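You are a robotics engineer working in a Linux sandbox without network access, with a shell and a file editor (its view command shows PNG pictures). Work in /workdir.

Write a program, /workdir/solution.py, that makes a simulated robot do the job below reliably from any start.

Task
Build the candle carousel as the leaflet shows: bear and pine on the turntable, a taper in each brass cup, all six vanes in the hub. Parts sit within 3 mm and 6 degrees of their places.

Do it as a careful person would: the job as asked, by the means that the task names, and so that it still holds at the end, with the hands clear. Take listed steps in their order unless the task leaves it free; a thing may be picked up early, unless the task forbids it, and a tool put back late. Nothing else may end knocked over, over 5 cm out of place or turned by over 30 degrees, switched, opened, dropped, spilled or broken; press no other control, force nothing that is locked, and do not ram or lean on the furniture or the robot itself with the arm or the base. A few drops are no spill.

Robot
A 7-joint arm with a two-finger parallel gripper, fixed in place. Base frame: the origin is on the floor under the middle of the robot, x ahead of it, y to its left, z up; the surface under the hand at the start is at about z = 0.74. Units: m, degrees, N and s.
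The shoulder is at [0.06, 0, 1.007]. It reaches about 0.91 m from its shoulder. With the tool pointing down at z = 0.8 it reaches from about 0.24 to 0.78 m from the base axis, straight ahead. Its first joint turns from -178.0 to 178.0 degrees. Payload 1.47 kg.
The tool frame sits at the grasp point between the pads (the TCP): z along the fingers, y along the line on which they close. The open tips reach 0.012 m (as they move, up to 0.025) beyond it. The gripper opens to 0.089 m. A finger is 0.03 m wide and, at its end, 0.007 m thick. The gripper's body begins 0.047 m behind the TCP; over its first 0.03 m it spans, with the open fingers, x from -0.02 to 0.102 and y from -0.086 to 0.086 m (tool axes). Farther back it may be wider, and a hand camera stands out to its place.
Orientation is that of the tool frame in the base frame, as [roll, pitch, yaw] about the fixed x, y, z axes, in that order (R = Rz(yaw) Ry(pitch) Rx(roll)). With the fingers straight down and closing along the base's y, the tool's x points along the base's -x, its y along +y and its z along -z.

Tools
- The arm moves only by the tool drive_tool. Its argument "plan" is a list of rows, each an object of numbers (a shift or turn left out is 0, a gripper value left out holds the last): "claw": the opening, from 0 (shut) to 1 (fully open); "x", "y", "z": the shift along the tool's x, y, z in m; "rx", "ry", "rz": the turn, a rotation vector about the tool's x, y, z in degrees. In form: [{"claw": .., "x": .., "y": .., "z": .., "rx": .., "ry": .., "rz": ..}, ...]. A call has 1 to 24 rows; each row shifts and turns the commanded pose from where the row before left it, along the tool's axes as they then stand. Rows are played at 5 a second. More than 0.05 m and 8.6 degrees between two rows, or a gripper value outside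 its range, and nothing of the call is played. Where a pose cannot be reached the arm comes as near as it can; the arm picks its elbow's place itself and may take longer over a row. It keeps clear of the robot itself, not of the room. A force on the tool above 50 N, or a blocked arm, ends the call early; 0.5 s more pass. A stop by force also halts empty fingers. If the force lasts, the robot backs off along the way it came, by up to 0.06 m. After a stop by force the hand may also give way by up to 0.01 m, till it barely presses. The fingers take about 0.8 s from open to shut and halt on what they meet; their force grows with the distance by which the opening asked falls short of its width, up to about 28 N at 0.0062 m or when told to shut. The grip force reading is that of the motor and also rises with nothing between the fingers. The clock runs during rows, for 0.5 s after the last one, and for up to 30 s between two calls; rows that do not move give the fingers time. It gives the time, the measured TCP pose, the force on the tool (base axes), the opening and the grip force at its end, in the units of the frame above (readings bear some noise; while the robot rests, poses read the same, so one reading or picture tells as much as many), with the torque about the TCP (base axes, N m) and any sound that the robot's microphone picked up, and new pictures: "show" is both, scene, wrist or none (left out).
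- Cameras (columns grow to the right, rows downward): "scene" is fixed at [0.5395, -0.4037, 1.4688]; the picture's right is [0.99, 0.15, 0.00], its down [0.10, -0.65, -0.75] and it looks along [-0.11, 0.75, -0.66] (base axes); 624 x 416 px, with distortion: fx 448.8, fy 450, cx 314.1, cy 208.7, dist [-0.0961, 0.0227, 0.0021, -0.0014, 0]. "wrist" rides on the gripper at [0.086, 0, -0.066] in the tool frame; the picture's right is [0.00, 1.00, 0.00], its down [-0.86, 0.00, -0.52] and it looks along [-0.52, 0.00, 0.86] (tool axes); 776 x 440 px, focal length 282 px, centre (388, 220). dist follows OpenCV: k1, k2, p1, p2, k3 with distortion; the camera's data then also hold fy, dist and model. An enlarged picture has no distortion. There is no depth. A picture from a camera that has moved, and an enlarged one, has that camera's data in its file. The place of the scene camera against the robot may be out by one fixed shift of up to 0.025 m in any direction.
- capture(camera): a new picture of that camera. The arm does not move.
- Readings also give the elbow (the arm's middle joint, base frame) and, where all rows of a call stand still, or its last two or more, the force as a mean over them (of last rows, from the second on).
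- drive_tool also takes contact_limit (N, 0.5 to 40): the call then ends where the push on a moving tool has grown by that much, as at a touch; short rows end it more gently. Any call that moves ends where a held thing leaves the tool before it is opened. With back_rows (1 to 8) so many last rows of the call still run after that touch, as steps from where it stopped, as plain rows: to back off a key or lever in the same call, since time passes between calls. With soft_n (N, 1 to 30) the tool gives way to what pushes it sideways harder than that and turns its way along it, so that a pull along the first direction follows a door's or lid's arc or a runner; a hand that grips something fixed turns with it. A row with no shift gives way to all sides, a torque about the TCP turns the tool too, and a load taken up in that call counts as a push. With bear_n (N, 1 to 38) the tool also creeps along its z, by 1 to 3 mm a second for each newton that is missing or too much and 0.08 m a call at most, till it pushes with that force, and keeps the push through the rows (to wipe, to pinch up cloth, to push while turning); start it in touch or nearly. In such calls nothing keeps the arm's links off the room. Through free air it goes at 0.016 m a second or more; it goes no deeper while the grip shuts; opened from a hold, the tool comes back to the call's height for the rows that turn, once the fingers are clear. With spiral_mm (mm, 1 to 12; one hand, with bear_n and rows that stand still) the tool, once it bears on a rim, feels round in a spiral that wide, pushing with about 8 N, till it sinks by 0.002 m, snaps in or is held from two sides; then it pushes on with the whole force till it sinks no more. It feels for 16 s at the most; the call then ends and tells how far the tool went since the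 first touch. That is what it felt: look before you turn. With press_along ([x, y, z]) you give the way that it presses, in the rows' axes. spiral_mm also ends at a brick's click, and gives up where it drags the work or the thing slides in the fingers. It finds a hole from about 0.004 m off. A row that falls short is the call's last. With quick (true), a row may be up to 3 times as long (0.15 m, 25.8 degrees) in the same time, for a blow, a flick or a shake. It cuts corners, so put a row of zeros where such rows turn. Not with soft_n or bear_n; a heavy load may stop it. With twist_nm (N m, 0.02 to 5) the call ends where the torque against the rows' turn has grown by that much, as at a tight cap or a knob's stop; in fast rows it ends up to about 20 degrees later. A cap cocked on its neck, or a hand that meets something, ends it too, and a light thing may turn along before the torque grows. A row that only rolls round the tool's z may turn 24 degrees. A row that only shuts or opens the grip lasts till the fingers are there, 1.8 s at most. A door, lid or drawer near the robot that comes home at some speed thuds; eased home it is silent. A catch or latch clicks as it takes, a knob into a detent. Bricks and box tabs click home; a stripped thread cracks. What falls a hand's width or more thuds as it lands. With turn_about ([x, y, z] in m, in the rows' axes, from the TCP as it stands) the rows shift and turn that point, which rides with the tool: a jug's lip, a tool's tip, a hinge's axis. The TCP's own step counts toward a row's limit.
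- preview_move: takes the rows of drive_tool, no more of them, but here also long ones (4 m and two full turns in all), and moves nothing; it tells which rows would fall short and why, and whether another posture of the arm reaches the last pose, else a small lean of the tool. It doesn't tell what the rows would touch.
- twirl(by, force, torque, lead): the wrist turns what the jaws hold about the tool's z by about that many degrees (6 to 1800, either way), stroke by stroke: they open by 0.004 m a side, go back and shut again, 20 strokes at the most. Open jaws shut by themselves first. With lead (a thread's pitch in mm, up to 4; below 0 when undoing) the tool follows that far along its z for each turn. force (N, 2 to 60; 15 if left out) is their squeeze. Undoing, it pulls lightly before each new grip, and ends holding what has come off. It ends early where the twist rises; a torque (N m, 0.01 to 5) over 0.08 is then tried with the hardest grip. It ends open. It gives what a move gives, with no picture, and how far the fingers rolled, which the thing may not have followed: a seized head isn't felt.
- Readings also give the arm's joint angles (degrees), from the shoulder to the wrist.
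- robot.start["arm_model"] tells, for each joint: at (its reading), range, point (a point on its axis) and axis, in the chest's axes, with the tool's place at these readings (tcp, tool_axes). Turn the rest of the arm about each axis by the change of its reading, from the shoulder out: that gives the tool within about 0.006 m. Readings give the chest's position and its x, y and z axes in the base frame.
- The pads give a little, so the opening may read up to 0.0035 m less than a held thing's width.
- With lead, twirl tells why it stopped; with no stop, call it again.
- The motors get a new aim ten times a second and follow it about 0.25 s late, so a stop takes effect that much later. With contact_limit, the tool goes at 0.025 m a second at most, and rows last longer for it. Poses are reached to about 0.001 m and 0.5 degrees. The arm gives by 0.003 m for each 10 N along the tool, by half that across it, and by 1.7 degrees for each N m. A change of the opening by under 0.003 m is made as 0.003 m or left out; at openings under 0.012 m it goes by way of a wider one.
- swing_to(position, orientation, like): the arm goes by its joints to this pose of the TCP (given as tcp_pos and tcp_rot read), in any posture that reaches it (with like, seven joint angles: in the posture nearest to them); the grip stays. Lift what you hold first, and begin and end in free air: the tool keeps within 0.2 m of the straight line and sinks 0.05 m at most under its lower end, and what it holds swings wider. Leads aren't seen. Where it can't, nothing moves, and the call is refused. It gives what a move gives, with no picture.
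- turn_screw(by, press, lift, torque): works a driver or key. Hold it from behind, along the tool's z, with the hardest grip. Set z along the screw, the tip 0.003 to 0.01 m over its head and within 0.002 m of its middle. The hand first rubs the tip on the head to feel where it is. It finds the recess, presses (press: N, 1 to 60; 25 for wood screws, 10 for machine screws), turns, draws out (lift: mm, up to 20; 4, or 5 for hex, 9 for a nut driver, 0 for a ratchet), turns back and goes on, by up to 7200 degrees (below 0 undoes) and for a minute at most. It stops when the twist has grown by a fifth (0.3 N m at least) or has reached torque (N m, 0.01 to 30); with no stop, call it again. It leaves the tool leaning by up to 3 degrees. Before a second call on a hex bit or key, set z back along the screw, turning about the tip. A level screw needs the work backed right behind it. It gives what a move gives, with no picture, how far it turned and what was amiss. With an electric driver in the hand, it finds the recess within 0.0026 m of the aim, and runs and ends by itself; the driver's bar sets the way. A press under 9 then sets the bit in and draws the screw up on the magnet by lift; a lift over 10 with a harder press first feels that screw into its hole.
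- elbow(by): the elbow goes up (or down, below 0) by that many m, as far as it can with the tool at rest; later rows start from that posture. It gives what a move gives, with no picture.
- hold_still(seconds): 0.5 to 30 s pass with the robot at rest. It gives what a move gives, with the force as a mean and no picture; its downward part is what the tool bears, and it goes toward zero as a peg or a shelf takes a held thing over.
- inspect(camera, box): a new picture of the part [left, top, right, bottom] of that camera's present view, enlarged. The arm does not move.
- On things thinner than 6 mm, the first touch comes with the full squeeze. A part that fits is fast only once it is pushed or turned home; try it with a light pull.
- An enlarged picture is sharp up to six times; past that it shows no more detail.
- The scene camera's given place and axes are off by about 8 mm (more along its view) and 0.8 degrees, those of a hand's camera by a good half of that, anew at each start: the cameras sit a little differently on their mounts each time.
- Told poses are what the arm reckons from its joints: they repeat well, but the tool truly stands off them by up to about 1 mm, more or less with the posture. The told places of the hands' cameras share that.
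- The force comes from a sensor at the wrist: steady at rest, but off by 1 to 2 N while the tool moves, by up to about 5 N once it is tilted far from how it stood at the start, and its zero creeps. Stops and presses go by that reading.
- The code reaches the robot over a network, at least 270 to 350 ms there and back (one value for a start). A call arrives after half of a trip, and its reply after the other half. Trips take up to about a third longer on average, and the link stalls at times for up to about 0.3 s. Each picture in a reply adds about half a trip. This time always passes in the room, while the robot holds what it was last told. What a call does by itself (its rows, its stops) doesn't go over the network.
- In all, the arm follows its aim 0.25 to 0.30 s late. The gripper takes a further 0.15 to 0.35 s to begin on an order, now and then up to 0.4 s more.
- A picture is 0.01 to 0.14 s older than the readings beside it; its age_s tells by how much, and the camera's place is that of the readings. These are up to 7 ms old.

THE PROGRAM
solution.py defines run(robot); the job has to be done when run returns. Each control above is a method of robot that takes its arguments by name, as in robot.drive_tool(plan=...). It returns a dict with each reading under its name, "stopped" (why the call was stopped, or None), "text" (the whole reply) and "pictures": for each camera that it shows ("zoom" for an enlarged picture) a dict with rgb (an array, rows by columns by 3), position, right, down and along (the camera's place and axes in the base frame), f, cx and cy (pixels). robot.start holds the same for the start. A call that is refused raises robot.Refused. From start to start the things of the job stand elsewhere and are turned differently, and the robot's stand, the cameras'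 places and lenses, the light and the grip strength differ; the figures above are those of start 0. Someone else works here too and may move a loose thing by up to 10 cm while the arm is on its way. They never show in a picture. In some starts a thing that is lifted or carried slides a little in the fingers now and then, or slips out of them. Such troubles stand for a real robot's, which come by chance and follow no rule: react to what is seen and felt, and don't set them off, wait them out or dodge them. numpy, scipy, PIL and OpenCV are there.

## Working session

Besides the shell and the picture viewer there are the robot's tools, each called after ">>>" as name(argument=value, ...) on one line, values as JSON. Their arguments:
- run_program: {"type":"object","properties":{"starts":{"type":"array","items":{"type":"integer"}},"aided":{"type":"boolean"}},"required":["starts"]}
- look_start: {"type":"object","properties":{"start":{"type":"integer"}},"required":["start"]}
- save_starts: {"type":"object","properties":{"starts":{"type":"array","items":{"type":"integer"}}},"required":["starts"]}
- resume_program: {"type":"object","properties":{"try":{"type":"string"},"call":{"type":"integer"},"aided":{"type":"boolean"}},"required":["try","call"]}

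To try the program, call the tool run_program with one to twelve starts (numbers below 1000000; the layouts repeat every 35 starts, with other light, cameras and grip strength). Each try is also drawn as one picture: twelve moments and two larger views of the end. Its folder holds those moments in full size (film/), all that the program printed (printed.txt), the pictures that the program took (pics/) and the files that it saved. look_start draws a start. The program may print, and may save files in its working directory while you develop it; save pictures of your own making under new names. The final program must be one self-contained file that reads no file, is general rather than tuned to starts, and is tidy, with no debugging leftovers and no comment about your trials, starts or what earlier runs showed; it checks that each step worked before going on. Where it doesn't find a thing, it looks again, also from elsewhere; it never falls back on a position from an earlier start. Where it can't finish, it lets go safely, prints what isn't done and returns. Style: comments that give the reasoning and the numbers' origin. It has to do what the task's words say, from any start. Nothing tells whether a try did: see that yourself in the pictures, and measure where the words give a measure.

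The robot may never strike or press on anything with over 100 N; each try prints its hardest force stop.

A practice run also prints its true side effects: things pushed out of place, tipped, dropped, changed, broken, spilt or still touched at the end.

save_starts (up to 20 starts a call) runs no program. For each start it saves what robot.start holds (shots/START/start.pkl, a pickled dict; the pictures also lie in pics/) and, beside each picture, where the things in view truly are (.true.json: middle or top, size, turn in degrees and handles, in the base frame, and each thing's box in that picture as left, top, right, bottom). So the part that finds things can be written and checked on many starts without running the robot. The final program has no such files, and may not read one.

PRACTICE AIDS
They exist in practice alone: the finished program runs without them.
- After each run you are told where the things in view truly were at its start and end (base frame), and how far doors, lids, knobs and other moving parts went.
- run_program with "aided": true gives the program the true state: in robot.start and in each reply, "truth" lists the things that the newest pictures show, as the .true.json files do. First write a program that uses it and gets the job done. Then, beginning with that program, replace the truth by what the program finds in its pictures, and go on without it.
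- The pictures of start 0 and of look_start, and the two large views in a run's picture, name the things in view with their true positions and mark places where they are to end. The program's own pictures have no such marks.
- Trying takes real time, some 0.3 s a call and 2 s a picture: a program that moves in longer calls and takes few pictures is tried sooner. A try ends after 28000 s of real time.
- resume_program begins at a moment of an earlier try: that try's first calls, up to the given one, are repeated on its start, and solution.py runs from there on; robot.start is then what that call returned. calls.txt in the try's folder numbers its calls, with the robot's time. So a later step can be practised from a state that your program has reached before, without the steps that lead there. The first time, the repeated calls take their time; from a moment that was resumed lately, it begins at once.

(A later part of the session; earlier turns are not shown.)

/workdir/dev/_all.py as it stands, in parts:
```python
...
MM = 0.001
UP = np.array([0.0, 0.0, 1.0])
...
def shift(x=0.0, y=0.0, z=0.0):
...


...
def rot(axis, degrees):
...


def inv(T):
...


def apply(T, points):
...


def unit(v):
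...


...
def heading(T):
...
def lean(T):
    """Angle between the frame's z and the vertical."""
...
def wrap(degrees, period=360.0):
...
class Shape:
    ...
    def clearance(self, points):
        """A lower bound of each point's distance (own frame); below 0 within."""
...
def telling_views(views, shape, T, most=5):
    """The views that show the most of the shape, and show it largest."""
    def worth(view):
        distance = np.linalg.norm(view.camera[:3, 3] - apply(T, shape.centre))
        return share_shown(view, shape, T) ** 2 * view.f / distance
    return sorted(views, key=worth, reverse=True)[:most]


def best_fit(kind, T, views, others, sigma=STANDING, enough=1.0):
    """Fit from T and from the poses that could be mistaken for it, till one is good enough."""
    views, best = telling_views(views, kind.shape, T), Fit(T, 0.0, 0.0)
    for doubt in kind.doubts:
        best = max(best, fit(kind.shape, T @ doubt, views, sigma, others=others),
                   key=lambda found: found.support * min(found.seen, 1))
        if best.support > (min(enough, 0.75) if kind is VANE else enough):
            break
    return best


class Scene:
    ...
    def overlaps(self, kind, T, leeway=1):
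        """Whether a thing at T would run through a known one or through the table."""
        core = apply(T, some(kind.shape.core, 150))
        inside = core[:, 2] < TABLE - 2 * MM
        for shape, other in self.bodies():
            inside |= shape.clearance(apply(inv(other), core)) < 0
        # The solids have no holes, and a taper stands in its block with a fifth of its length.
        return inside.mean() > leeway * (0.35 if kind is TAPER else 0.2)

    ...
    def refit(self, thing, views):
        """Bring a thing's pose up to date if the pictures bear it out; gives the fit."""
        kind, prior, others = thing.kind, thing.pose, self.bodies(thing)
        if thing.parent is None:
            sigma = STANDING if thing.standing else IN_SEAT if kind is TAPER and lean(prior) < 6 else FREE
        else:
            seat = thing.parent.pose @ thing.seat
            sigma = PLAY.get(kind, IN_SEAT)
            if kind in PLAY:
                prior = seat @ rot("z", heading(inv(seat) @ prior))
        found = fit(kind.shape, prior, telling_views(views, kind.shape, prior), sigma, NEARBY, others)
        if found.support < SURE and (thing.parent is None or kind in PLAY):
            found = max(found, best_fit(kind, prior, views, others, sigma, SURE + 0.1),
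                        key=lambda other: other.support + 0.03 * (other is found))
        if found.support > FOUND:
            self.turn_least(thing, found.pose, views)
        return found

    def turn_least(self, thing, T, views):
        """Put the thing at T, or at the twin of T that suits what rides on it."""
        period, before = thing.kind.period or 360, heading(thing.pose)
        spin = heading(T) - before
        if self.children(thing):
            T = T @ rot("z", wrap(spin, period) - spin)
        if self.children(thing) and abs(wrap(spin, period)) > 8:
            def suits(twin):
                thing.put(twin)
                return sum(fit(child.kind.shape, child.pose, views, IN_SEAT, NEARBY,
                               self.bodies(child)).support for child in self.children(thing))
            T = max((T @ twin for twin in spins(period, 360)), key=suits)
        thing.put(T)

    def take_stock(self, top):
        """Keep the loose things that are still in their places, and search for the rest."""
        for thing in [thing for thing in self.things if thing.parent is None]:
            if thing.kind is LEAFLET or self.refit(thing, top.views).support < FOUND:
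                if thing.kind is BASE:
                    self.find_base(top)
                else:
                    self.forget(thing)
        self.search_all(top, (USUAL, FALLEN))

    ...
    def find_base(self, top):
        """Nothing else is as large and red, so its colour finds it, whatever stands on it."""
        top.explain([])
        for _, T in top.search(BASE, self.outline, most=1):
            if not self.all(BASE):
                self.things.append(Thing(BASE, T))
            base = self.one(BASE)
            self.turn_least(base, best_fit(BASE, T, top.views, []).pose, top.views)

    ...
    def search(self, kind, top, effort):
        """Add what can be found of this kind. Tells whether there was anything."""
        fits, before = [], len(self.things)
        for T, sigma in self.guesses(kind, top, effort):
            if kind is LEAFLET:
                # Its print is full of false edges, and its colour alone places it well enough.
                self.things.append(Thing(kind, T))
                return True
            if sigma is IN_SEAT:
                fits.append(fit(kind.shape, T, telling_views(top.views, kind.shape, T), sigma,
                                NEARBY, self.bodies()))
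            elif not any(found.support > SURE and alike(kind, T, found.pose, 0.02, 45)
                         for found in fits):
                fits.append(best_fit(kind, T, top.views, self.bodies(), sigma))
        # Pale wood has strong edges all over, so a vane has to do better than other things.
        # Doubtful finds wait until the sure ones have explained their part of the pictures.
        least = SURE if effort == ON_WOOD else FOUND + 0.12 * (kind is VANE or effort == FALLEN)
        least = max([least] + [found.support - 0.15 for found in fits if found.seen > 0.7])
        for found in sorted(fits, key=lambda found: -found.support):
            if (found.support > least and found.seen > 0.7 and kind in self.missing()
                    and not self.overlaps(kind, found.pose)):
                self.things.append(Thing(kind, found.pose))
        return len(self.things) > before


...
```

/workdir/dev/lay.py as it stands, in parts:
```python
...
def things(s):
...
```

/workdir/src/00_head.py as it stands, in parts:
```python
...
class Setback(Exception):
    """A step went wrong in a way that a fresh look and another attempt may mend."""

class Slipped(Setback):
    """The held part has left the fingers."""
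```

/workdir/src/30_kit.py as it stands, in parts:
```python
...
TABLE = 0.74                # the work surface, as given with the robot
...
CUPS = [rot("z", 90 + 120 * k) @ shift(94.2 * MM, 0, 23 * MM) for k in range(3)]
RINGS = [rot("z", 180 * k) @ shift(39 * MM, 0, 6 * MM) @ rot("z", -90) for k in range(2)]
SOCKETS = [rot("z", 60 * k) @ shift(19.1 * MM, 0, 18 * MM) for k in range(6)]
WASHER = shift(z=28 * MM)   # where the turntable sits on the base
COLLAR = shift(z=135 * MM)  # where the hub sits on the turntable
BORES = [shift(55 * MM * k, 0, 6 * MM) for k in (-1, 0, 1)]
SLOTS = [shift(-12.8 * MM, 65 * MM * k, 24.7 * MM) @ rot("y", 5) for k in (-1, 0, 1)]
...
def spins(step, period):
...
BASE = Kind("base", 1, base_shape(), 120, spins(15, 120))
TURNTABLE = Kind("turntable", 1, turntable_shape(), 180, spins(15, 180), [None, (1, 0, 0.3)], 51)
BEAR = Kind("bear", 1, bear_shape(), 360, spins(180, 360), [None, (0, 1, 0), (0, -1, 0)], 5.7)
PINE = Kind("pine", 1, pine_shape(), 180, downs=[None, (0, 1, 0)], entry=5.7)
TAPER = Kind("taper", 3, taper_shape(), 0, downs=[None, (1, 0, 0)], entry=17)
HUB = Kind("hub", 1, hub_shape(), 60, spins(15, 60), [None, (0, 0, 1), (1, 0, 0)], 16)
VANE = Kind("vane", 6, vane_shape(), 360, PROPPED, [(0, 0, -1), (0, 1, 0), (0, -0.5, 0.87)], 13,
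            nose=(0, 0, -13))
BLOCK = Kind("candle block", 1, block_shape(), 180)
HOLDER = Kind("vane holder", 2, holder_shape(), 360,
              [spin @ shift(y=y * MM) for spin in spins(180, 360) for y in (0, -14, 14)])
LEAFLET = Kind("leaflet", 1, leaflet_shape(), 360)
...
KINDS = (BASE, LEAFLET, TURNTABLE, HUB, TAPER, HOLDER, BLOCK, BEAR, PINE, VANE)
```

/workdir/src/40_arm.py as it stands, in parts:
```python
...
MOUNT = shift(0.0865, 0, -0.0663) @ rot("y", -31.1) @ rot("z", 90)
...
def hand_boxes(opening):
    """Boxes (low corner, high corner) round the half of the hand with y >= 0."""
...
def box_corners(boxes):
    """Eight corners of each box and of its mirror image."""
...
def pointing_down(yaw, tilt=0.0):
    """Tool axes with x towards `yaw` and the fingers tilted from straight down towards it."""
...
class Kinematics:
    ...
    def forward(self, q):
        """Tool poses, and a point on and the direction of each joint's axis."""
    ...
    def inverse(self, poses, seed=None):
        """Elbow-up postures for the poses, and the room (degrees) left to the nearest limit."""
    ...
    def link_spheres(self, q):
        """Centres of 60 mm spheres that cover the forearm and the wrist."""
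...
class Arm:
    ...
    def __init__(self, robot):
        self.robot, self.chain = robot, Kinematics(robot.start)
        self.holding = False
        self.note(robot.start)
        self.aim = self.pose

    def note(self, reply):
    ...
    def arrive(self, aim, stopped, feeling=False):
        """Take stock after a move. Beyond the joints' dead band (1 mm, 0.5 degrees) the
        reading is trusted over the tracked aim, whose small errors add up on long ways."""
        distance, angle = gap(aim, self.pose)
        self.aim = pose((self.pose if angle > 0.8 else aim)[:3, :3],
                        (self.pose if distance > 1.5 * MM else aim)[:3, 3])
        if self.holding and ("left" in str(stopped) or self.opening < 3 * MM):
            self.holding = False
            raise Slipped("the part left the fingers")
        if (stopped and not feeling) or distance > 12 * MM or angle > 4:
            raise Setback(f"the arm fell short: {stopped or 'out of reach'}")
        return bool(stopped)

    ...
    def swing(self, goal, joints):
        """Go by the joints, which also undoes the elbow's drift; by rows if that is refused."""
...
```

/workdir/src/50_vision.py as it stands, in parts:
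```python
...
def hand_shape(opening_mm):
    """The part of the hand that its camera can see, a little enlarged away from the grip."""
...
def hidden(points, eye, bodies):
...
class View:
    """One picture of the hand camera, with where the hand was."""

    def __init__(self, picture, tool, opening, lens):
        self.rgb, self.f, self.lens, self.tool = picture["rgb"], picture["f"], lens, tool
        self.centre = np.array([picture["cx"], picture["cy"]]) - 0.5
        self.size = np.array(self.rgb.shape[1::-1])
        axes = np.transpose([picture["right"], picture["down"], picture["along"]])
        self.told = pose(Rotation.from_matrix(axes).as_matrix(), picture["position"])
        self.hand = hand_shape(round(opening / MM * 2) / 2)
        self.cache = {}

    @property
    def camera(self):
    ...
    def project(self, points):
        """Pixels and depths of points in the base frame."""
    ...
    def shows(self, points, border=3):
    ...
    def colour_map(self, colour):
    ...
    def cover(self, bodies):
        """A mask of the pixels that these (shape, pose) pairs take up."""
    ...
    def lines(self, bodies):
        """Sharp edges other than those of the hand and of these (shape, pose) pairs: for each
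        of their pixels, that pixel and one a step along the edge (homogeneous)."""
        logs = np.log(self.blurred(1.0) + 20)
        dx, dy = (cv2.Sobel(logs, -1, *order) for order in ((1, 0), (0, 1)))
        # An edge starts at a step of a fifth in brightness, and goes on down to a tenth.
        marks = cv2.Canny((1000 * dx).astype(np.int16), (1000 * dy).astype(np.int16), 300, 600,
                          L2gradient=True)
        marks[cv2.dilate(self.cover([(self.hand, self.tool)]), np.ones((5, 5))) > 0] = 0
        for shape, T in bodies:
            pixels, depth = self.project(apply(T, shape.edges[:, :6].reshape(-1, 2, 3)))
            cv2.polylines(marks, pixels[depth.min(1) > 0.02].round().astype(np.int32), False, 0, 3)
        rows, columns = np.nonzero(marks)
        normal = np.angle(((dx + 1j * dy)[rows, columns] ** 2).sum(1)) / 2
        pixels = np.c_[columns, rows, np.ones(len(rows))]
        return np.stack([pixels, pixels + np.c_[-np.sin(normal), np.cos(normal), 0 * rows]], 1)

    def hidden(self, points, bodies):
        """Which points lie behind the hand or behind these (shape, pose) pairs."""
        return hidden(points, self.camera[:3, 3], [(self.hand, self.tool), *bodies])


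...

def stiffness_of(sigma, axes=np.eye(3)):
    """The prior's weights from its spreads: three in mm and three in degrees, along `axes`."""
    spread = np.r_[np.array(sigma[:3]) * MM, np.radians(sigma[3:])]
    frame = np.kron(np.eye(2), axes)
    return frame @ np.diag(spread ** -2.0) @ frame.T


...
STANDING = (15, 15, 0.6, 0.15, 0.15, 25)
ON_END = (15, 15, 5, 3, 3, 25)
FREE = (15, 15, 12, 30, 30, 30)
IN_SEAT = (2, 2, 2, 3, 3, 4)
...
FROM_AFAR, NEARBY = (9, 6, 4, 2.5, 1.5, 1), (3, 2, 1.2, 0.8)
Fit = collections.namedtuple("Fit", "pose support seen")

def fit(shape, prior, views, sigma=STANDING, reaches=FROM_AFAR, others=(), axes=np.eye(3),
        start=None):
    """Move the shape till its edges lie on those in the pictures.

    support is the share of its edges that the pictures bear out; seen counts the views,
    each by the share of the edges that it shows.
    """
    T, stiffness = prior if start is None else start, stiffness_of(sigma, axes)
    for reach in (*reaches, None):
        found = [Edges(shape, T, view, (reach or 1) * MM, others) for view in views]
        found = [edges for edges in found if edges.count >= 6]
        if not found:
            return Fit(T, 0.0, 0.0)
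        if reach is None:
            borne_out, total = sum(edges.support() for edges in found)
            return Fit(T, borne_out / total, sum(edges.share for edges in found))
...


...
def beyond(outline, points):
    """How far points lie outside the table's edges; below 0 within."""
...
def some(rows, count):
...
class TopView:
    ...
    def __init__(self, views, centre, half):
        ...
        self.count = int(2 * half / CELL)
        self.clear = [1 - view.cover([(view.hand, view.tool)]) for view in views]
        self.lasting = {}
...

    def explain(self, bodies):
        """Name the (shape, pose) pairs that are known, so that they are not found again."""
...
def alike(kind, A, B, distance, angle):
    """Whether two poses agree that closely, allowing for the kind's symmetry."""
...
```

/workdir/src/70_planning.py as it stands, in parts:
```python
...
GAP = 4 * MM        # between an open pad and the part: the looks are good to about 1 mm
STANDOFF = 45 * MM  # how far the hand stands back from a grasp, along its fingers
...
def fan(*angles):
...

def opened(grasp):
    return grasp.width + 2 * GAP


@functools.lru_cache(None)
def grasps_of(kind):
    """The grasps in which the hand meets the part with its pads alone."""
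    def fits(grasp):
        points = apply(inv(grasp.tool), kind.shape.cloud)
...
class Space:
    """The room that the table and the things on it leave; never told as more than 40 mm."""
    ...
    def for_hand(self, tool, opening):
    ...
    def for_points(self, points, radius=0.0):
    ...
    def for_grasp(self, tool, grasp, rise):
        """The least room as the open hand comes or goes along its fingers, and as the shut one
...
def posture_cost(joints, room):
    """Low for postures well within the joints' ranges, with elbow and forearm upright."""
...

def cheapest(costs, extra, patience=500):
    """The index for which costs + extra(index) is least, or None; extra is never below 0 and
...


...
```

```bash
cd /workdir && python3 - <<'EOF'
import re
def sub(f,a,b,n=1):
    s=open(f).read(); assert s.count(a)>=1,(f,a); 
    assert n==0 or s.count(a)==n,(f,a,s.count(a))
    open(f,'w').write(s.replace(a,b))
f='src/40_arm.py'
sub(f,"        self.holding = False\n        self.note(robot.start)","        self.load = None\n        self.note(robot.start)")
sub(f,'''        if self.holding and ("left" in str(stopped) or self.opening < 3 * MM):
            self.holding = False
            raise Slipped("the part left the fingers")''','''        if self.load and ("left" in str(stopped) or self.opening < 3 * MM):
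            name, self.load = self.load.kind.name, None
            raise Setback(f"the {name} slipped out of the fingers")''')
sub('src/00_head.py','''

class Slipped(Setback):
    """The held part has left the fingers."""
''','')
f='src/50_vision.py'
sub(f,'''    """One picture of the hand camera, with where the hand was."""

    def __init__(self, picture, tool, opening, lens):
        self.rgb, self.f, self.lens, self.tool = picture["rgb"], picture["f"], lens, tool''','''    """One picture of the hand camera. own holds the (shape, pose) of the hand and its load."""

    def __init__(self, picture, tool, opening, lens):
        self.rgb, self.f, self.lens, self.tool = picture["rgb"], picture["f"], lens, tool''')
sub(f,"        self.hand = hand_shape(round(opening / MM * 2) / 2)\n","        self.own = [(hand_shape(round(opening / MM * 2) / 2), tool)]\n")
sub(f,"self.cover([(self.hand, self.tool)])","self.cover(self.own)")
sub(f,"[(self.hand, self.tool), *bodies]","[*self.own, *bodies]")
sub(f,"view.cover([(view.hand, view.tool)])","view.cover(view.own)")
sub(f,'''def stiffness_of(sigma, axes=np.eye(3)):
    """The prior's weights from its spreads: three in mm and three in degrees, along `axes`."""
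    spread = np.r_[np.array(sigma[:3]) * MM, np.radians(sigma[3:])]
    frame = np.kron(np.eye(2), axes)
    return frame @ np.diag(spread ** -2.0) @ frame.T
''','''def stiffness_of(sigma, pivot=np.eye(4)):
    """The prior's weights from its spreads, three in mm and three in degrees. These hold at
    and along the pivot, a frame that is given from the thing's origin."""
    spread = np.r_[np.array(sigma[:3]) * MM, np.radians(sigma[3:])]
    carry = np.eye(6)
    carry[:3, 3:] = np.cross(np.eye(3), pivot[:3, 3]).T
    carry = np.kron(np.eye(2), pivot[:3, :3].T) @ carry
    return carry.T @ np.diag(spread ** -2.0) @ carry
''')
sub(f,'''def fit(shape, prior, views, sigma=STANDING, reaches=FROM_AFAR, others=(), axes=np.eye(3),
        start=None):''','''def fit(shape, prior, views, sigma=STANDING, reaches=FROM_AFAR, others=(), pivot=None):''')
sub(f,'''    T, stiffness = prior if start is None else start, stiffness_of(sigma, axes)
''','''    T = prior
    stiffness = stiffness_of(sigma, np.eye(4) if pivot is None else shift(*-T[:3, 3]) @ pivot)
''')
f='src/30_kit.py'
s=open(f).read()
s+='''# The steps of the leaflet: each kind of part, what it goes onto, and the seats there.
STEPS = {TURNTABLE: (BASE, [WASHER]), BEAR: (TURNTABLE, RINGS), PINE: (TURNTABLE, RINGS),
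         TAPER: (BASE, CUPS), HUB: (TURNTABLE, [COLLAR]), VANE: (HUB, SOCKETS)}
# Where the kit keeps some of its parts.
STORES = {VANE: (HOLDER, SLOTS), TAPER: (BLOCK, BORES)}
'''
open(f,'w').write(s)
EOF
cat > src/60_scene.py <<'EOF'


# ---------------------------------------------------------------------------
# What stands where
# ---------------------------------------------------------------------------

# The share of its edges that the pictures bear out: about a quarter for a wrong pose, a half for
# a small dark thing from afar, three quarters from close by.
FOUND, SURE = 0.4, 0.65
# How a thing is searched for: by colour as it usually stands, by its edges where it lies on
# something of its own colour, and on any of its sides.
USUAL, ON_WOOD, FALLEN = range(3)
# The play of the carousel's bearings, as spreads about the seat; both spin freely.
PLAY = {TURNTABLE: (0.8, 0.8, 0.8, 0.8, 0.8, 15), HUB: (1.5, 1.5, 0.8, 1.5, 1.5, 15)}
# How far a part may be from its place, as the task gives it.
TOLERANCE = 3 * MM, 6


class Thing:
    """Something on the table. Once built in or held, it has a parent and rides on it."""

    def __init__(self, kind, T):
        self.kind, self.local = kind, T
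        self.parent = self.seat = None

    @property
    def pose(self):
        return self.local if self.parent is None else self.parent.pose @ self.local

    def put(self, T):
        self.local = T if self.parent is None else inv(self.parent.pose) @ T

    def attach(self, parent, seat=None):
        T = self.pose
        self.parent, self.seat = parent, seat
        self.put(T)

    @property
    def body(self):
        return self.kind.shape, self.pose

    @property
    def cloud(self):
        return apply(self.pose, self.kind.shape.cloud)

    @property
    def corners(self):
        return apply(self.pose, self.kind.shape.corners)

    @property
    def centre(self):
        return apply(self.pose, self.kind.shape.centre)

    @property
    def standing(self):
        return lean(self.pose) < 3 and abs(self.pose[2, 3] - TABLE) < 2.5 * MM

    def misfit(self, place):
        """Distance and angle from a place; the spin of a part on a round seat does not count."""
        change = inv(place) @ self.pose
        spin = wrap(heading(change), self.kind.period) if self.kind in (BEAR, PINE, VANE) else 0
        return np.linalg.norm(change[:3, 3]), np.hypot(lean(change), spin)

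    def sits_in(self, parent, seat):
        return bool(np.all(np.less(self.misfit(parent.pose @ seat), TOLERANCE)))


def share_shown(view, shape, T, others=()):
    probes = apply(T, some(shape.cloud, 30))
    return (view.shows(probes) & ~view.hidden(probes, others)).mean()


def telling_views(views, shape, T, most=5):
    """The views that show the most of the shape, and show it largest."""
    def worth(view):
        distance = np.linalg.norm(view.camera[:3, 3] - apply(T, shape.centre))
        return share_shown(view, shape, T) ** 2 * view.f / distance
    return sorted(views, key=worth, reverse=True)[:most]


def merit(found):
    return found.support * min(found.seen / 0.5, 1)


def best_fit(kind, T, views, others, sigma=STANDING, enough=1.0):
    """Fit from T and from the poses that could be mistaken for it, till one is good enough."""
    views, best = telling_views(views, kind.shape, T), Fit(T, 0.0, 0.0)
    for doubt in kind.doubts:
        best = max(best, fit(kind.shape, T @ doubt, views, sigma, others=others), key=merit)
        if best.support > (min(enough, 0.75) if kind is VANE else enough):
            break
    return best


class Scene:
    def __init__(self):
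        self.things, self.outline, self.strangers = [], None, np.zeros((0, 3))

    def all(self, kind):
        return [thing for thing in self.things if thing.kind is kind]

    def one(self, kind):
        return next(iter(self.all(kind)), None)

    def loose(self, kind):
        return [thing for thing in self.all(kind) if thing.parent is None]

    def children(self, parent):
        return [thing for thing in self.things if thing.parent is parent]

    def family(self, thing):
        """The thing and all that rides on it, parents first."""
        return [thing] + [kin for child in self.children(thing) for kin in self.family(child)]

    def bodies(self, *but):
        return [thing.body for thing in self.things if thing not in but]

    def missing(self):
        return [kind for kind in KINDS if len(self.all(kind)) < kind.count]

    def undone(self):
        """The steps that lack parts, in the leaflet's order."""
        return [kind for kind in STEPS if len(self.all(kind)) - len(self.loose(kind)) < kind.count]

    def open_seats(self, kind):
        """(parent, seat) for the empty seats that the carousel so far offers this kind."""
        carrier, seats = STEPS.get(kind, (None, ()))
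        return [(parent, seat) for parent in self.all(carrier) for seat in seats
                if (carrier is BASE or parent.parent)
                and not any(child.seat is seat for child in self.children(parent))]

    def adopt(self):
        """Count the loose parts that sit in a proper seat as built in."""
        for kind in STEPS:
            for part in self.loose(kind):
                for parent, seat in self.open_seats(kind):
                    if part.sits_in(parent, seat):
                        part.attach(parent, seat)

    def loosen(self, thing):
        for kin in self.family(thing):
            kin.attach(None)

    def overlaps(self, kind, T, leeway=1):
        """Whether a thing at T would run through a known one or through the table."""
        core = apply(T, some(kind.shape.core, 150))
        inside = core[:, 2] < TABLE - 2 * MM
        for shape, other in self.bodies():
            inside |= shape.clearance(apply(inv(other), core)) < 0
        # The solids have no holes, and a taper stands in its block with a fifth of its length.
        return inside.mean() > leeway * (0.35 if kind is TAPER else 0.2)

    def lying_on(self, thing):
        """The other loose parts that lie over this one."""
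        cloud, covers = thing.cloud, []
        tree = cKDTree(cloud[:, :2])
        for other in self.things:
            if other is not thing and other.parent is None and other.kind in STEPS:
                distance, index = tree.query(other.cloud[:, :2])
                over = distance < 2 * MM
                if over.any() and np.median(other.cloud[over, 2] - cloud[index[over], 2]) > 0:
                    covers.append(other)
        return covers

    def left_its_place(self, thing, view):
        """Whether the picture shows bare table where a quarter or more of the thing should be."""
        probes = apply(thing.pose, some(thing.kind.shape.core, 120))
        probes = probes[view.shows(probes) & ~view.hidden(probes, [])]
        if len(probes) < 50:
            return False
        # Bare for 3 mm around, so that a thin thing need not be placed exactly.
        pixels, depth = view.project(probes)
        bare = cv2.distanceTransform((view.colour_map("table") > 127).astype(np.uint8), cv2.DIST_L2, 3)
        return (bare[tuple(pixels[:, ::-1].round().astype(int).T)] > 3 * MM * view.f / depth).mean() > 0.25

    def refit(self, thing, views):
        """Bring a thing's pose up to date if the pictures bear it out; gives the fit."""
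        kind, prior, others = thing.kind, thing.pose, self.bodies(thing)
        if thing.parent is None:
            sigma = STANDING if thing.standing else IN_SEAT if kind is TAPER and lean(prior) < 6 else FREE
        else:
            seat = thing.parent.pose @ thing.seat
            sigma = PLAY.get(kind, IN_SEAT)
            if kind in PLAY:
                prior = seat @ rot("z", heading(inv(seat) @ prior))
        found = fit(kind.shape, prior, telling_views(views, kind.shape, prior), sigma, NEARBY, others)
        if found.support < SURE and (thing.parent is None or kind in PLAY):
            found = max(found, best_fit(kind, prior, views, others, sigma, SURE + 0.1),
                        key=lambda other: merit(other) + 0.04 * (other is found))
        if found.support > FOUND:
            self.turn_least(thing, found.pose, views)
        return found

    def turn_least(self, thing, T, views):
        """Put the thing at T, or at the twin of T that suits what rides on it."""
        def suits(twin):
            thing.put(twin)
            return np.mean([merit(fit(child.kind.shape, child.pose, views, IN_SEAT, NEARBY[1:3],
                                      self.bodies(child))) for child in riders])

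        riders = [child for child in self.children(thing) if child.kind not in PLAY]
        if self.children(thing):
            spin = heading(T) - heading(thing.pose)
            T = T @ rot("z", wrap(spin, thing.kind.period) - spin)
        if riders and suits(T) < FOUND:
            twin = max((T @ spin for spin in spins(thing.kind.period, 360)), key=suits)
            T = twin if suits(twin) > FOUND else T
        thing.put(T)

    def find_base(self, top):
        """Nothing else is as large and red, so its colour finds it, whatever stands on it."""
        top.explain([])
        for _, T in top.search(BASE, self.outline, most=1):
            if not self.all(BASE):
                self.things.append(Thing(BASE, T))
            base = self.one(BASE)
            self.turn_least(base, best_fit(BASE, T, top.views, []).pose, top.views)

    def take_stock(self, top):
        """Keep the loose things that are still in their places, and search for the rest."""
        for thing in [thing for thing in self.things if not thing.parent and thing.kind is not BASE]:
            if thing.kind is LEAFLET or self.refit(thing, top.views).support < FOUND:
                self.things.remove(thing)
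        self.search_all(top, (USUAL, FALLEN))

    def search_all(self, top, efforts):
        for effort in efforts:
            for kind in self.missing():
                while kind in self.missing() and self.search(kind, top, effort):
                    self.adopt()

    def guesses(self, kind, top, effort):
        """Rough poses with the spreads of their priors: the seats for this kind in the kit and
        on the carousel, and then what the top view offers."""
        store, slots = STORES.get(kind, (None, ()))
        seats = [(thing, slot) for thing in self.all(store) for slot in slots] + self.open_seats(kind)
        seats = [parent.pose @ seat @ spin for parent, seat in seats
                 for spin in (kind.doubts if kind in PLAY else [np.eye(4)])]
        rests = (0,) if effort == USUAL else range(len(kind.rests))
        heights = (0, 12 * MM, 22 * MM)[:3 if effort != USUAL and kind in STEPS else 1 + (kind is VANE)]
        top.explain(self.bodies())
        finds = [T for _, T in top.search(kind, self.outline, rests, heights, 16, effort == ON_WOOD)
                 if not self.overlaps(kind, T, 2)]
        sigma = (FREE if kind is VANE or (effort != USUAL and kind in STEPS)
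                 else ON_END if kind is TAPER else STANDING)
        return ([(T, IN_SEAT) for T in seats if not self.overlaps(kind, T)]
                + [(T, sigma) for T in finds[:kind.count - len(self.all(kind)) + 2 + effort]])

    def candidates(self, kind, top, effort):
        """Fits from all guesses, the best first."""
        fits = []
        for T, sigma in self.guesses(kind, top, effort):
            if kind is LEAFLET:
                # Its print is full of false edges, and its colour alone places it well enough.
                return [Fit(T, 1.0, 1.0)]
            if sigma is IN_SEAT:
                fits.append(fit(kind.shape, T, telling_views(top.views, kind.shape, T), sigma,
                                NEARBY, self.bodies()))
            elif not any(found.support > SURE and alike(kind, T, found.pose, 0.02, 45)
                         for found in fits):
                fits.append(best_fit(kind, T, top.views, self.bodies(), sigma))
        return sorted((found for found in fits if found.seen > 0.7), key=merit, reverse=True)

    def search(self, kind, top, effort):
        """Add what can be found of this kind. Tells whether there was anything."""
        fits, before = self.candidates(kind, top, effort), len(self.things)
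        # Pale wood has strong edges all over, so a vane has to do better than other things.
        # Doubtful finds wait until the sure ones have explained their part of the pictures.
        least = SURE if effort == ON_WOOD else FOUND + 0.12 * (kind is VANE or effort == FALLEN)
        least = max([least] + [found.support - 0.15 for found in fits])
        for found in fits:
            if found.support > least and kind in self.missing() and not self.overlaps(kind, found.pose):
                self.things.append(Thing(kind, found.pose))
        return len(self.things) > before

    def reconsider(self, thing, found, top):
        """Search afresh for a thing whose fit is doubtful, and keep the best pose."""
        self.things.remove(thing)
        for effort in (FALLEN, ON_WOOD):
            if found.support < SURE:
                rivals = [rival for rival in self.candidates(thing.kind, top, effort)
                          if not self.overlaps(thing.kind, rival.pose)]
                found = max([found, *rivals], key=merit)
        if found.support > FOUND:
            thing.put(found.pose)
            self.things.append(thing)
        return found
EOF
python3 - <<'EOF'
f='/workdir/src/70_planning.py'
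s=open(f).read()
i=s.index("def cheapest(")
s=s[:i]+'''def cheapest(costs, extra, patience):
    """The index for which costs + extra(index) is least, or None. extra is never below 0 and
    takes long to work out, so the search ends once little is left to gain."""
    choice, least = None, np.inf
    for count, index in enumerate(np.argsort(costs)[:patience]):
        if costs[index] + count / 200 >= least:
            break
        total = costs[index] + extra(index)
        if total < least:
            choice, least = index, total
    return choice


def lift_height(part):
    """Enough to draw a part out of whatever holds it, and to clear the low things around."""
    return 0.04 + part.kind.entry * (not part.standing)


# Where a part is to go: its pose, how far above that the way down has to be free, what the
# choice costs, and the (parent, seat) unless it is the bare table.
Goal = collections.namedtuple("Goal", "pose rise cost home")
# How far (m) the farthest point of hand or load moves for a radian of each joint.
SWEEP = np.array([0.75, 0.75, 0.5, 0.55, 0.3, 0.35, 0.15])


class Planner:
    def __init__(self, arm, scene):
        self.arm, self.chain, self.scene = arm, arm.chain, scene
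        self.shunned = []  # tool poses at which something went wrong

    def bearing(self, point):
        """Azimuth and distance of a point from the shoulder."""
        x, y = point[:2] - self.chain.shoulder[:2]
        return np.degrees(np.arctan2(y, x)), np.hypot(x, y)

    def postures(self, tools):
        """Joints and costs for tool poses; fingers that point up or into the table are out."""
        joints, costs = np.zeros((len(tools), 7)), np.full(len(tools), np.inf)
        worth = (tools[:, 2, 2] < -0.25) & (tools[:, 2, 3] > TABLE)
        if worth.any():
            joints[worth], room = self.chain.inverse(tools[worth])
            costs[worth] = posture_cost(joints[worth], room) + 0.5 * (1 + tools[worth, 2, 2])
        for T in self.shunned:
            # Within 30 mm and 25 degrees; a turn's matrix has the trace 1 + 2 cos(angle).
            costs += 3 * ((np.linalg.norm(tools[:, :3, 3] - T[:3, 3], axis=1) < 0.03)
                          & ((tools[:, :3, :3] * T[:3, :3]).sum((1, 2)) > 2.81))
        return joints, costs

    def station_cost(self, space, tool, joints, grasp, rise):
        """The cost of tight room around a grasp, and of the reach to the ends of its ways."""
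        room = space.for_grasp(tool, grasp, rise)
        if room < MM or space.for_points(self.chain.link_spheres(joints[None])[0], 0.06) < 0.01:
            return np.inf
        ends = self.chain.inverse([hover_over(tool), shift(z=min(rise, 0.07)) @ tool], joints)
        return 6 * max(0, 1 - room / (6 * MM)) ** 2 + 0.3 * posture_cost(*ends).max()

    def transfer(self, part, grasps, goals):
        """The best (grasp, goal) to take the part with and bring it to, or None."""
        space, tools = Space(self.scene, part), np.array([grasp.tool for grasp in grasps])
        costs, held = np.array([grasp.cost for grasp in grasps]), part is self.arm.load
        if not held:
            taking, cost = self.postures(part.pose @ tools)
            costs = costs + cost
        pairs = list(itertools.product(np.flatnonzero(costs < np.inf), range(len(goals))))
        if not pairs:
            return None
        puts = np.array([goals[g].pose @ tools[k] for k, g in pairs])
        putting, cost = self.postures(puts)

        @functools.lru_cache(None)
        def take_cost(k):
            return 0 if held else self.station_cost(space, part.pose @ tools[k], taking[k], grasps[k],
                                                    lift_height(part))

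        def extra(index):
            k, g = pairs[index]
            if take_cost(k) == np.inf:
                return np.inf
            return take_cost(k) + self.station_cost(space, puts[index], putting[index], grasps[k],
                                                    goals[g].rise)

        index = cheapest(cost + [costs[k] + goals[g].cost for k, g in pairs], extra, 6000)
        return None if index is None else (grasps[pairs[index][0]], goals[pairs[index][1]])

    def seat_goals(self, kind):
        """The places that the next part of this kind may take, in each turn that it may have."""
        homes, base = self.scene.open_seats(kind), self.scene.one(BASE)
        if kind is VANE:
            # As in the leaflet: every other socket first, so that the hub stays in balance.
            threes = [[home for home in homes if any(home[1] is seat for seat in SOCKETS[k::2])]
                      for k in (0, 1)]
            homes = next((three for three in threes if 0 < len(three) < 3), homes)
        top = max(thing.corners[:, 2].max() for thing in self.scene.family(base))
        step, goals = 30 if kind in (TURNTABLE, TAPER) else kind.period, []
        for (parent, seat), spin in itertools.product(homes, spins(step, 360)):
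            T = parent.pose @ seat @ spin
            # With its rings to the arm's left and right, the turntable offers both alike.
            askew = wrap(heading(T) - self.bearing(T[:3, 3])[0] - 90, 180) * (kind is TURNTABLE)
            rise = max(top - apply(T, kind.nose)[2], kind.entry) + 0.025
            goals.append(Goal(T, rise, (askew / 40) ** 2, (parent, seat)))
        return goals

    def free_spots(self, part, count=3):
        """Places well within the table, at an easy reach and far from other things."""
        cloud = Space(self.scene, part).cloud
        x, y = np.meshgrid(*2 * [np.arange(-0.7, 0.7, 0.02)])
        reach, places = np.hypot(x, y).ravel(), np.c_[x.ravel(), y.ravel()] + self.chain.shoulder[:2]
        free = np.minimum(cKDTree(cloud[:, :2]).query(places)[0], -beyond(self.scene.outline, places))
        worth = np.minimum(free - part.kind.shape.radius, 0.06) - 2 * (reach - 0.45) ** 2
        worth[(free < part.kind.shape.radius + 0.01) | (reach < 0.3) | (reach > 0.68)] = -np.inf
        spots = []
        while len(spots) < count and worth.max() > -np.inf:
            spots.append((places[worth.argmax()], 20 * (0.06 - worth.max())))
            worth[np.linalg.norm(places - spots[-1][0], axis=1) < 0.08] = -np.inf
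        return spots

    def table_goals(self, part):
        """Places on the bare table. Best are those that leave the part on its usual side, and
        turned so that its usual grasp suits the arm."""
        kind, goals = part.kind, []
        landings = [(rest, 0 if index == 0 else 8) for index, rest in enumerate(kind.rests)]
        if kind is VANE:
            # Let go up to 26 degrees off its usual side, a vane falls onto that side.
            landings = [(kind.rests[0] @ rot("x", roll), abs(roll) / 20) for roll in fan(0, 13, 26)]
        usual = min(grasps_of(kind), key=lambda grasp: grasp.cost).tool
        for (place, spot_cost), spin in itertools.product(self.free_spots(part), spins(30, 360)):
            frame = shift(*place, TABLE) @ spin
            next_cost = min(self.postures((frame @ kind.rests[0] @ usual)[None])[1][0], 4)
            for landing, cost in landings:
                corners = apply(landing, kind.shape.corners)
                T = frame @ shift(*-corners.mean(0)[:2], -corners[:, 2].min()) @ landing
                goals.append(Goal(T, 0.05, cost + spot_cost + 2 * next_cost, None))
        return goals

    def view_point(self, things, distance, earlier, turned=False):
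        """A tool pose and its joints from which the camera sees the things from a new side
        (or, with turned, with the hand turned anew); None if there is none."""
        points = np.vstack([thing.cloud for thing in things])
        centre, tools, sights = (points.min(0) + points.max(0)) / 2, [], []
        rays = unit(np.array([(0, 0, 1), (0, -0.4, 1), (0.45, -0.2, 1), (-0.45, -0.2, 1)]))
        for yaw, tilt, ray, back in itertools.product(range(-150, 151, 30), (-10, 10, 30, 50), rays,
                                                      (distance, distance + 0.08)):
            T = pointing_down(self.bearing(centre)[0] + yaw, tilt)
            sights.append((T @ MOUNT)[:3, :3] @ ray)
            tools.append(shift(*(centre - back * sights[-1] - (T @ MOUNT)[:3, 3])) @ T)
        tools, sights = np.array(tools), np.array(sights)
        joints, costs = self.postures(tools)
        costs += 0.3 * np.abs(joints - self.arm.joints).max(1) + 2.5 * (1 + sights[:, 2])
        costs[1::2] += 1
        for view in earlier:
            apart = np.arccos(np.clip(sights @ unit(centre - view.camera[:3, 3]), -1, 1))
            costs += 3 * np.clip(1 - apart / np.radians(40), 0, 1)
            costs += 4 * turned * np.clip(tools[:, :3, 0] @ view.tool[:3, 0], 0, 1)
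        space, bodies, load = Space(self.scene), self.scene.bodies(*things), self.arm.load
        probes, hand = some(points, 30), hand_shape(round(self.arm.opening / MM))

        def extra(index):
            tool = tools[index]
            if self.room_at(space, joints[index:index + 1])[0] < 0.035:
                return np.inf
            own = [(hand, tool)] + ([(load.kind.shape, tool @ load.local)] if load else [])
            return 4 * hidden(probes, (tool @ MOUNT)[:3, 3], bodies + own).mean()

        index = cheapest(costs, extra, 300)
        return None if index is None else (tools[index], joints[index])

    def room_at(self, space, joints):
        """The room for hand, forearm and load in each posture."""
        rooms, load = [], self.arm.load
        for tool, links in zip(self.chain.forward(joints)[0], self.chain.link_spheres(joints)):
            rooms.append(min(space.for_hand(tool, self.arm.opening), space.for_points(links, 0.06)))
            if load:
                points = apply(tool @ load.local, some(load.kind.shape.cloud, 300))
                rooms[-1] = min(rooms[-1], space.for_points(points))
        return np.array(rooms)

    def above(self, joints, height):
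        """A posture with the tool raised to that height, if it is lower: straight up or nearly
        where the reach allows that, else by leaning the whole arm back at the shoulder."""
        tool = self.chain.forward(joints[None])[0][0]
        if height < tool[2, 3] + 0.01:
            return []
        outward = unit((tool[:3, 3] - self.chain.shoulder) * (1, 1, 0))
        raised = [shift(*(out * outward + (height - tool[2, 3]) * UP)) @ tool
                  for out in (0, -0.03, 0.03, -0.06, 0.06)]
        found, room = self.chain.inverse(raised, joints)
        leaning = np.tile(joints, (60, 1))
        leaning[:, 1] = np.linspace(joints[1], self.chain.limits[1, 0], 60)
        leaning = leaning[self.chain.forward(leaning)[0][:, 2, 3] > height]
        return [*found[room > 1], *leaning][:1]

    def safe_height(self, start, end):
        """The tool's height for passing over all that someone might have pushed into its way."""
        track, load = self.chain.forward(np.linspace(start, end, 12))[0], self.arm.load
        own = box_corners(hand_boxes(self.arm.opening)).reshape(-1, 3)
        own = np.r_[own, apply(load.local, load.kind.shape.corners)] if load else own
        # Within 0.2 m of the track: 0.1 for the push and 0.1 for the hand.
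        near = cKDTree(track[:, :2, 3])
        tops = [thing.corners[:, 2].max() for thing in self.scene.things
                if thing.kind is not LEAFLET and near.query(thing.corners[:, :2])[0].min() < 0.2]
        return max(tops, default=TABLE) - (track[:, 2, :3] @ own.T).min() + 0.025

    def route(self, joints):
        """Postures to swing through: the lowest way up, over and down that is safe and keeps
        30 mm from everything, except near its ends. Low, since a part that slips falls least."""
        space, start = Space(self.scene), self.arm.joints
        ends = self.chain.forward(np.array([start, joints]))[0][:, :3, 3]
        end_rooms = self.room_at(space, np.array([start, joints]))
        best, most = None, -np.inf
        for height in self.safe_height(start, joints) + np.array([0, 0.05, 0.1, 0.16, 0.24, -0.06, -0.12]):
            way = [start, *self.above(start, height), *self.above(joints, height), joints]
            steps = np.vstack([np.linspace(a, b, 2 + int((np.abs(b - a) * SWEEP).max() / 0.02))
                               for a, b in zip(way, way[1:])])
            away = np.linalg.norm(self.chain.forward(steps)[0][:, None, :3, 3] - ends, axis=2)
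            wanted = np.minimum((0.7 * end_rooms + 0.1 * away).min(1), 0.03)
            spare = (self.room_at(space, steps) - wanted).min()
            if spare > most:
                best, most = way, spare
            if spare > -MM:
                break
        if most < -0.012:
            raise Setback("there is no free way for the arm")
        # swing_to keeps near the straight line, so a wide arc goes in pieces of 45 degrees.
        return [q for a, b in zip(best, best[1:])
                for q in np.linspace(a, b, 2 + int(abs(b[0] - a[0]) / np.radians(45)))[1:]]

    def travel(self, goal, joints=None):
        """Swing to a tool pose; without joints, in the posture that the plans count on."""
        if joints is None:
            (joints,), (room,) = self.chain.inverse(goal)
            if room < 0:
                raise Setback("the place is out of reach")
        way = self.route(joints)
        for q in way[:-1]:
            self.arm.swing(self.chain.forward(q[None])[0][0], q)
        self.arm.swing(goal, joints)
'''
s=s.replace('''def opened(grasp):
    return grasp.width + 2 * GAP
''','''def opened(grasp):
    return grasp.width + 2 * GAP


def hover_over(tool):
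    """Where the hand waits for a last look: back along its fingers, and above the part."""
    return shift(z=0.02) @ tool @ shift(z=-STANDOFF)
''')
open(f,'w').write(s)
EOF
python3 - <<'EOF'
import pickle,numpy as np
for s in range(0,35,4):
    d=pickle.load(open(f'/workdir/shots/{s}/start.pkl','rb')); p=d['pictures']['wrist']
    print(s,p['rgb'].shape,p['f'],p['cx'],p['cy'],d['tcp_pos'],d['tcp_rot'],[round(x) for x in d['joint angles']],d['width'])
EOF
```

```text
0 (440, 776, 3) 281.8 388.0 220.0 [0.0348, 0.4911, 1.0136] [-180.0, 0.0, 180.0] [92, 3, 1, 106, 0, 71, -87] 0.0888
4 (440, 776, 3) 281.8 388.0 220.0 [0.4538, -0.2815, 1.0074] [179.9, 0.1, 179.9] [-32, 1, -3, 109, 0, 70, 144] 0.0889
8 (440, 776, 3) 281.8 388.0 220.0 [0.2553, 0.4052, 1.0702] [-180.0, 0.0, -179.9] [63, -6, 1, 106, 0, 79, -116] 0.0887
12 (440, 776, 3) 281.8 388.0 220.0 [0.4544, -0.0889, 0.9966] [-180.0, 0.0, -179.9] [-100, -50, 65, 123, 44, 86, 130] 0.089
16 (440, 776, 3) 281.8 388.0 220.0 [0.4595, -0.0596, 1.0582] [180.0, 0.0, -179.9] [-95, -46, 60, 114, 39, 93, 137] 0.0888
20 (440, 776, 3) 281.8 388.0 220.0 [0.3048, -0.3593, 1.0607] [-180.0, 0.0, 179.9] [-56, -9, 0, 111, 0, 78, 124] 0.0888
24 (440, 776, 3) 281.8 388.0 220.0 [0.3235, 0.3327, 1.0267] [180.0, -0.1, -179.9] [50, -10, 1, 118, 0, 72, -129] 0.0889
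28 (440, 776, 3) 281.8 388.0 220.0 [0.4504, 0.1287, 0.9863] [-180.0, 0.0, 180.0] [96, -35, -65, 124, -32, 75, -135] 0.0889
32 (440, 776, 3) 281.8 388.0 220.0 [0.4759, 0.2426, 1.0123] [180.0, 0.0, -179.9] [26, 1, 4, 109, 0, 71, -150] 0.0888
```

```bash
cd /workdir && ls -la src dev | head -60 && cd dev && python3 -c "
from lib import *
print('ok', [k.name for k in STEPS])"
```

```text
dev:
total 4408
drwxr-xr-x 2 agent agent    4096 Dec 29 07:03 .
drwxr-xr-x 8 agent agent    4096 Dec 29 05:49 ..
-rw-r--r-- 1 agent agent   80640 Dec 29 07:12 _all.py
-rw-r--r-- 1 agent agent    2322 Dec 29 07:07 a.txt
-rw-r--r-- 1 agent agent    2378 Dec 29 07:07 b.txt
-rw-r--r-- 1 agent agent    2155 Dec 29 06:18 c1.py
-rw-r--r-- 1 agent agent     890 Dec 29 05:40 e1.py
-rw-r--r-- 1 agent agent    1189 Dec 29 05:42 e2.py
-rw-r--r-- 1 agent agent    2108 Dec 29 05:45 e3.py
-rw-r--r-- 1 agent agent    1589 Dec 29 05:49 e4.py
-rw-r--r-- 1 agent agent    2425 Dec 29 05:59 e5.py
-rw-r--r-- 1 agent agent    1415 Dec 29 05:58 g1.pkl
-rw-r--r-- 1 agent agent    1827 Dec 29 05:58 g1.py
-rw-r--r-- 1 agent agent    1649 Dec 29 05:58 g2.py
-rw-r--r-- 1 agent agent    9481 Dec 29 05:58 geo.py
-rw-r--r-- 1 agent agent    5826 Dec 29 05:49 kin0.py
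-rw-r--r-- 1 agent agent    1585 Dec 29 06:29 lay.py
-rw-r--r-- 1 agent agent    1333 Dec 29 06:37 lib.py
-rw-r--r-- 1 agent agent 1130932 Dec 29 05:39 m0.jpg
-rw-r--r-- 1 agent agent 1147669 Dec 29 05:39 m1.jpg
-rw-r--r-- 1 agent agent 1014739 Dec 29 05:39 m2.jpg
-rw-r--r-- 1 agent agent    1141 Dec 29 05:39 mont.py
-rw-r--r-- 1 agent agent     753 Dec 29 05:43 show.py
-rw-r--r-- 1 agent agent    1117 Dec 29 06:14 spy.py
-rw-r--r-- 1 agent agent     838 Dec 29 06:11 t1.py
-rw-r--r-- 1 agent agent    2153 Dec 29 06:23 t2.py
-rw-r--r-- 1 agent agent    1571 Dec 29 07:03 t3.py
-rw-r--r-- 1 agent agent     943 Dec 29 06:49 t4.py
-rw-r--r-- 1 agent agent     956 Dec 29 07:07 t5.py
-rw-r--r-- 1 agent agent  392129 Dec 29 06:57 v.jpg
-rw-r--r-- 1 agent agent  434659 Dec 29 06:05 v2.jpg
-rw-r--r-- 1 agent agent  179851 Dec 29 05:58 v3.jpg
-rw-r--r-- 1 agent agent    2704 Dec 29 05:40 xlib.py

src:
total 112
drwxr-xr-x 2 agent agent  4096 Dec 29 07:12 .
drwxr-xr-x 8 agent agent  4096 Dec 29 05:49 ..
-rw-r--r-- 1 agent agent   809 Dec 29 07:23 00_head.py
-rw-r--r-- 1 agent agent  1634 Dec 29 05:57 10_geometry.py
-rw-r--r-- 1 agent agent  8323 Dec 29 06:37 20_shape.py
-rw-r--r-- 1 agent agent  6848 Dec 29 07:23 30_kit.py
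-rw-r--r-- 1 agent agent 10154 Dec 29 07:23 40_arm.py
-rw-r--r-- 1 agent agent 26155 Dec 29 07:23 50_vision.py
-rw-r--r-- 1 agent agent 13200 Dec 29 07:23 60_scene.py
-rw-r--r-- 1 agent agent 20353 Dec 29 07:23 70_planning.py
ok ['turntable', 'bear', 'pine', 'taper', 'hub', 'vane']
```

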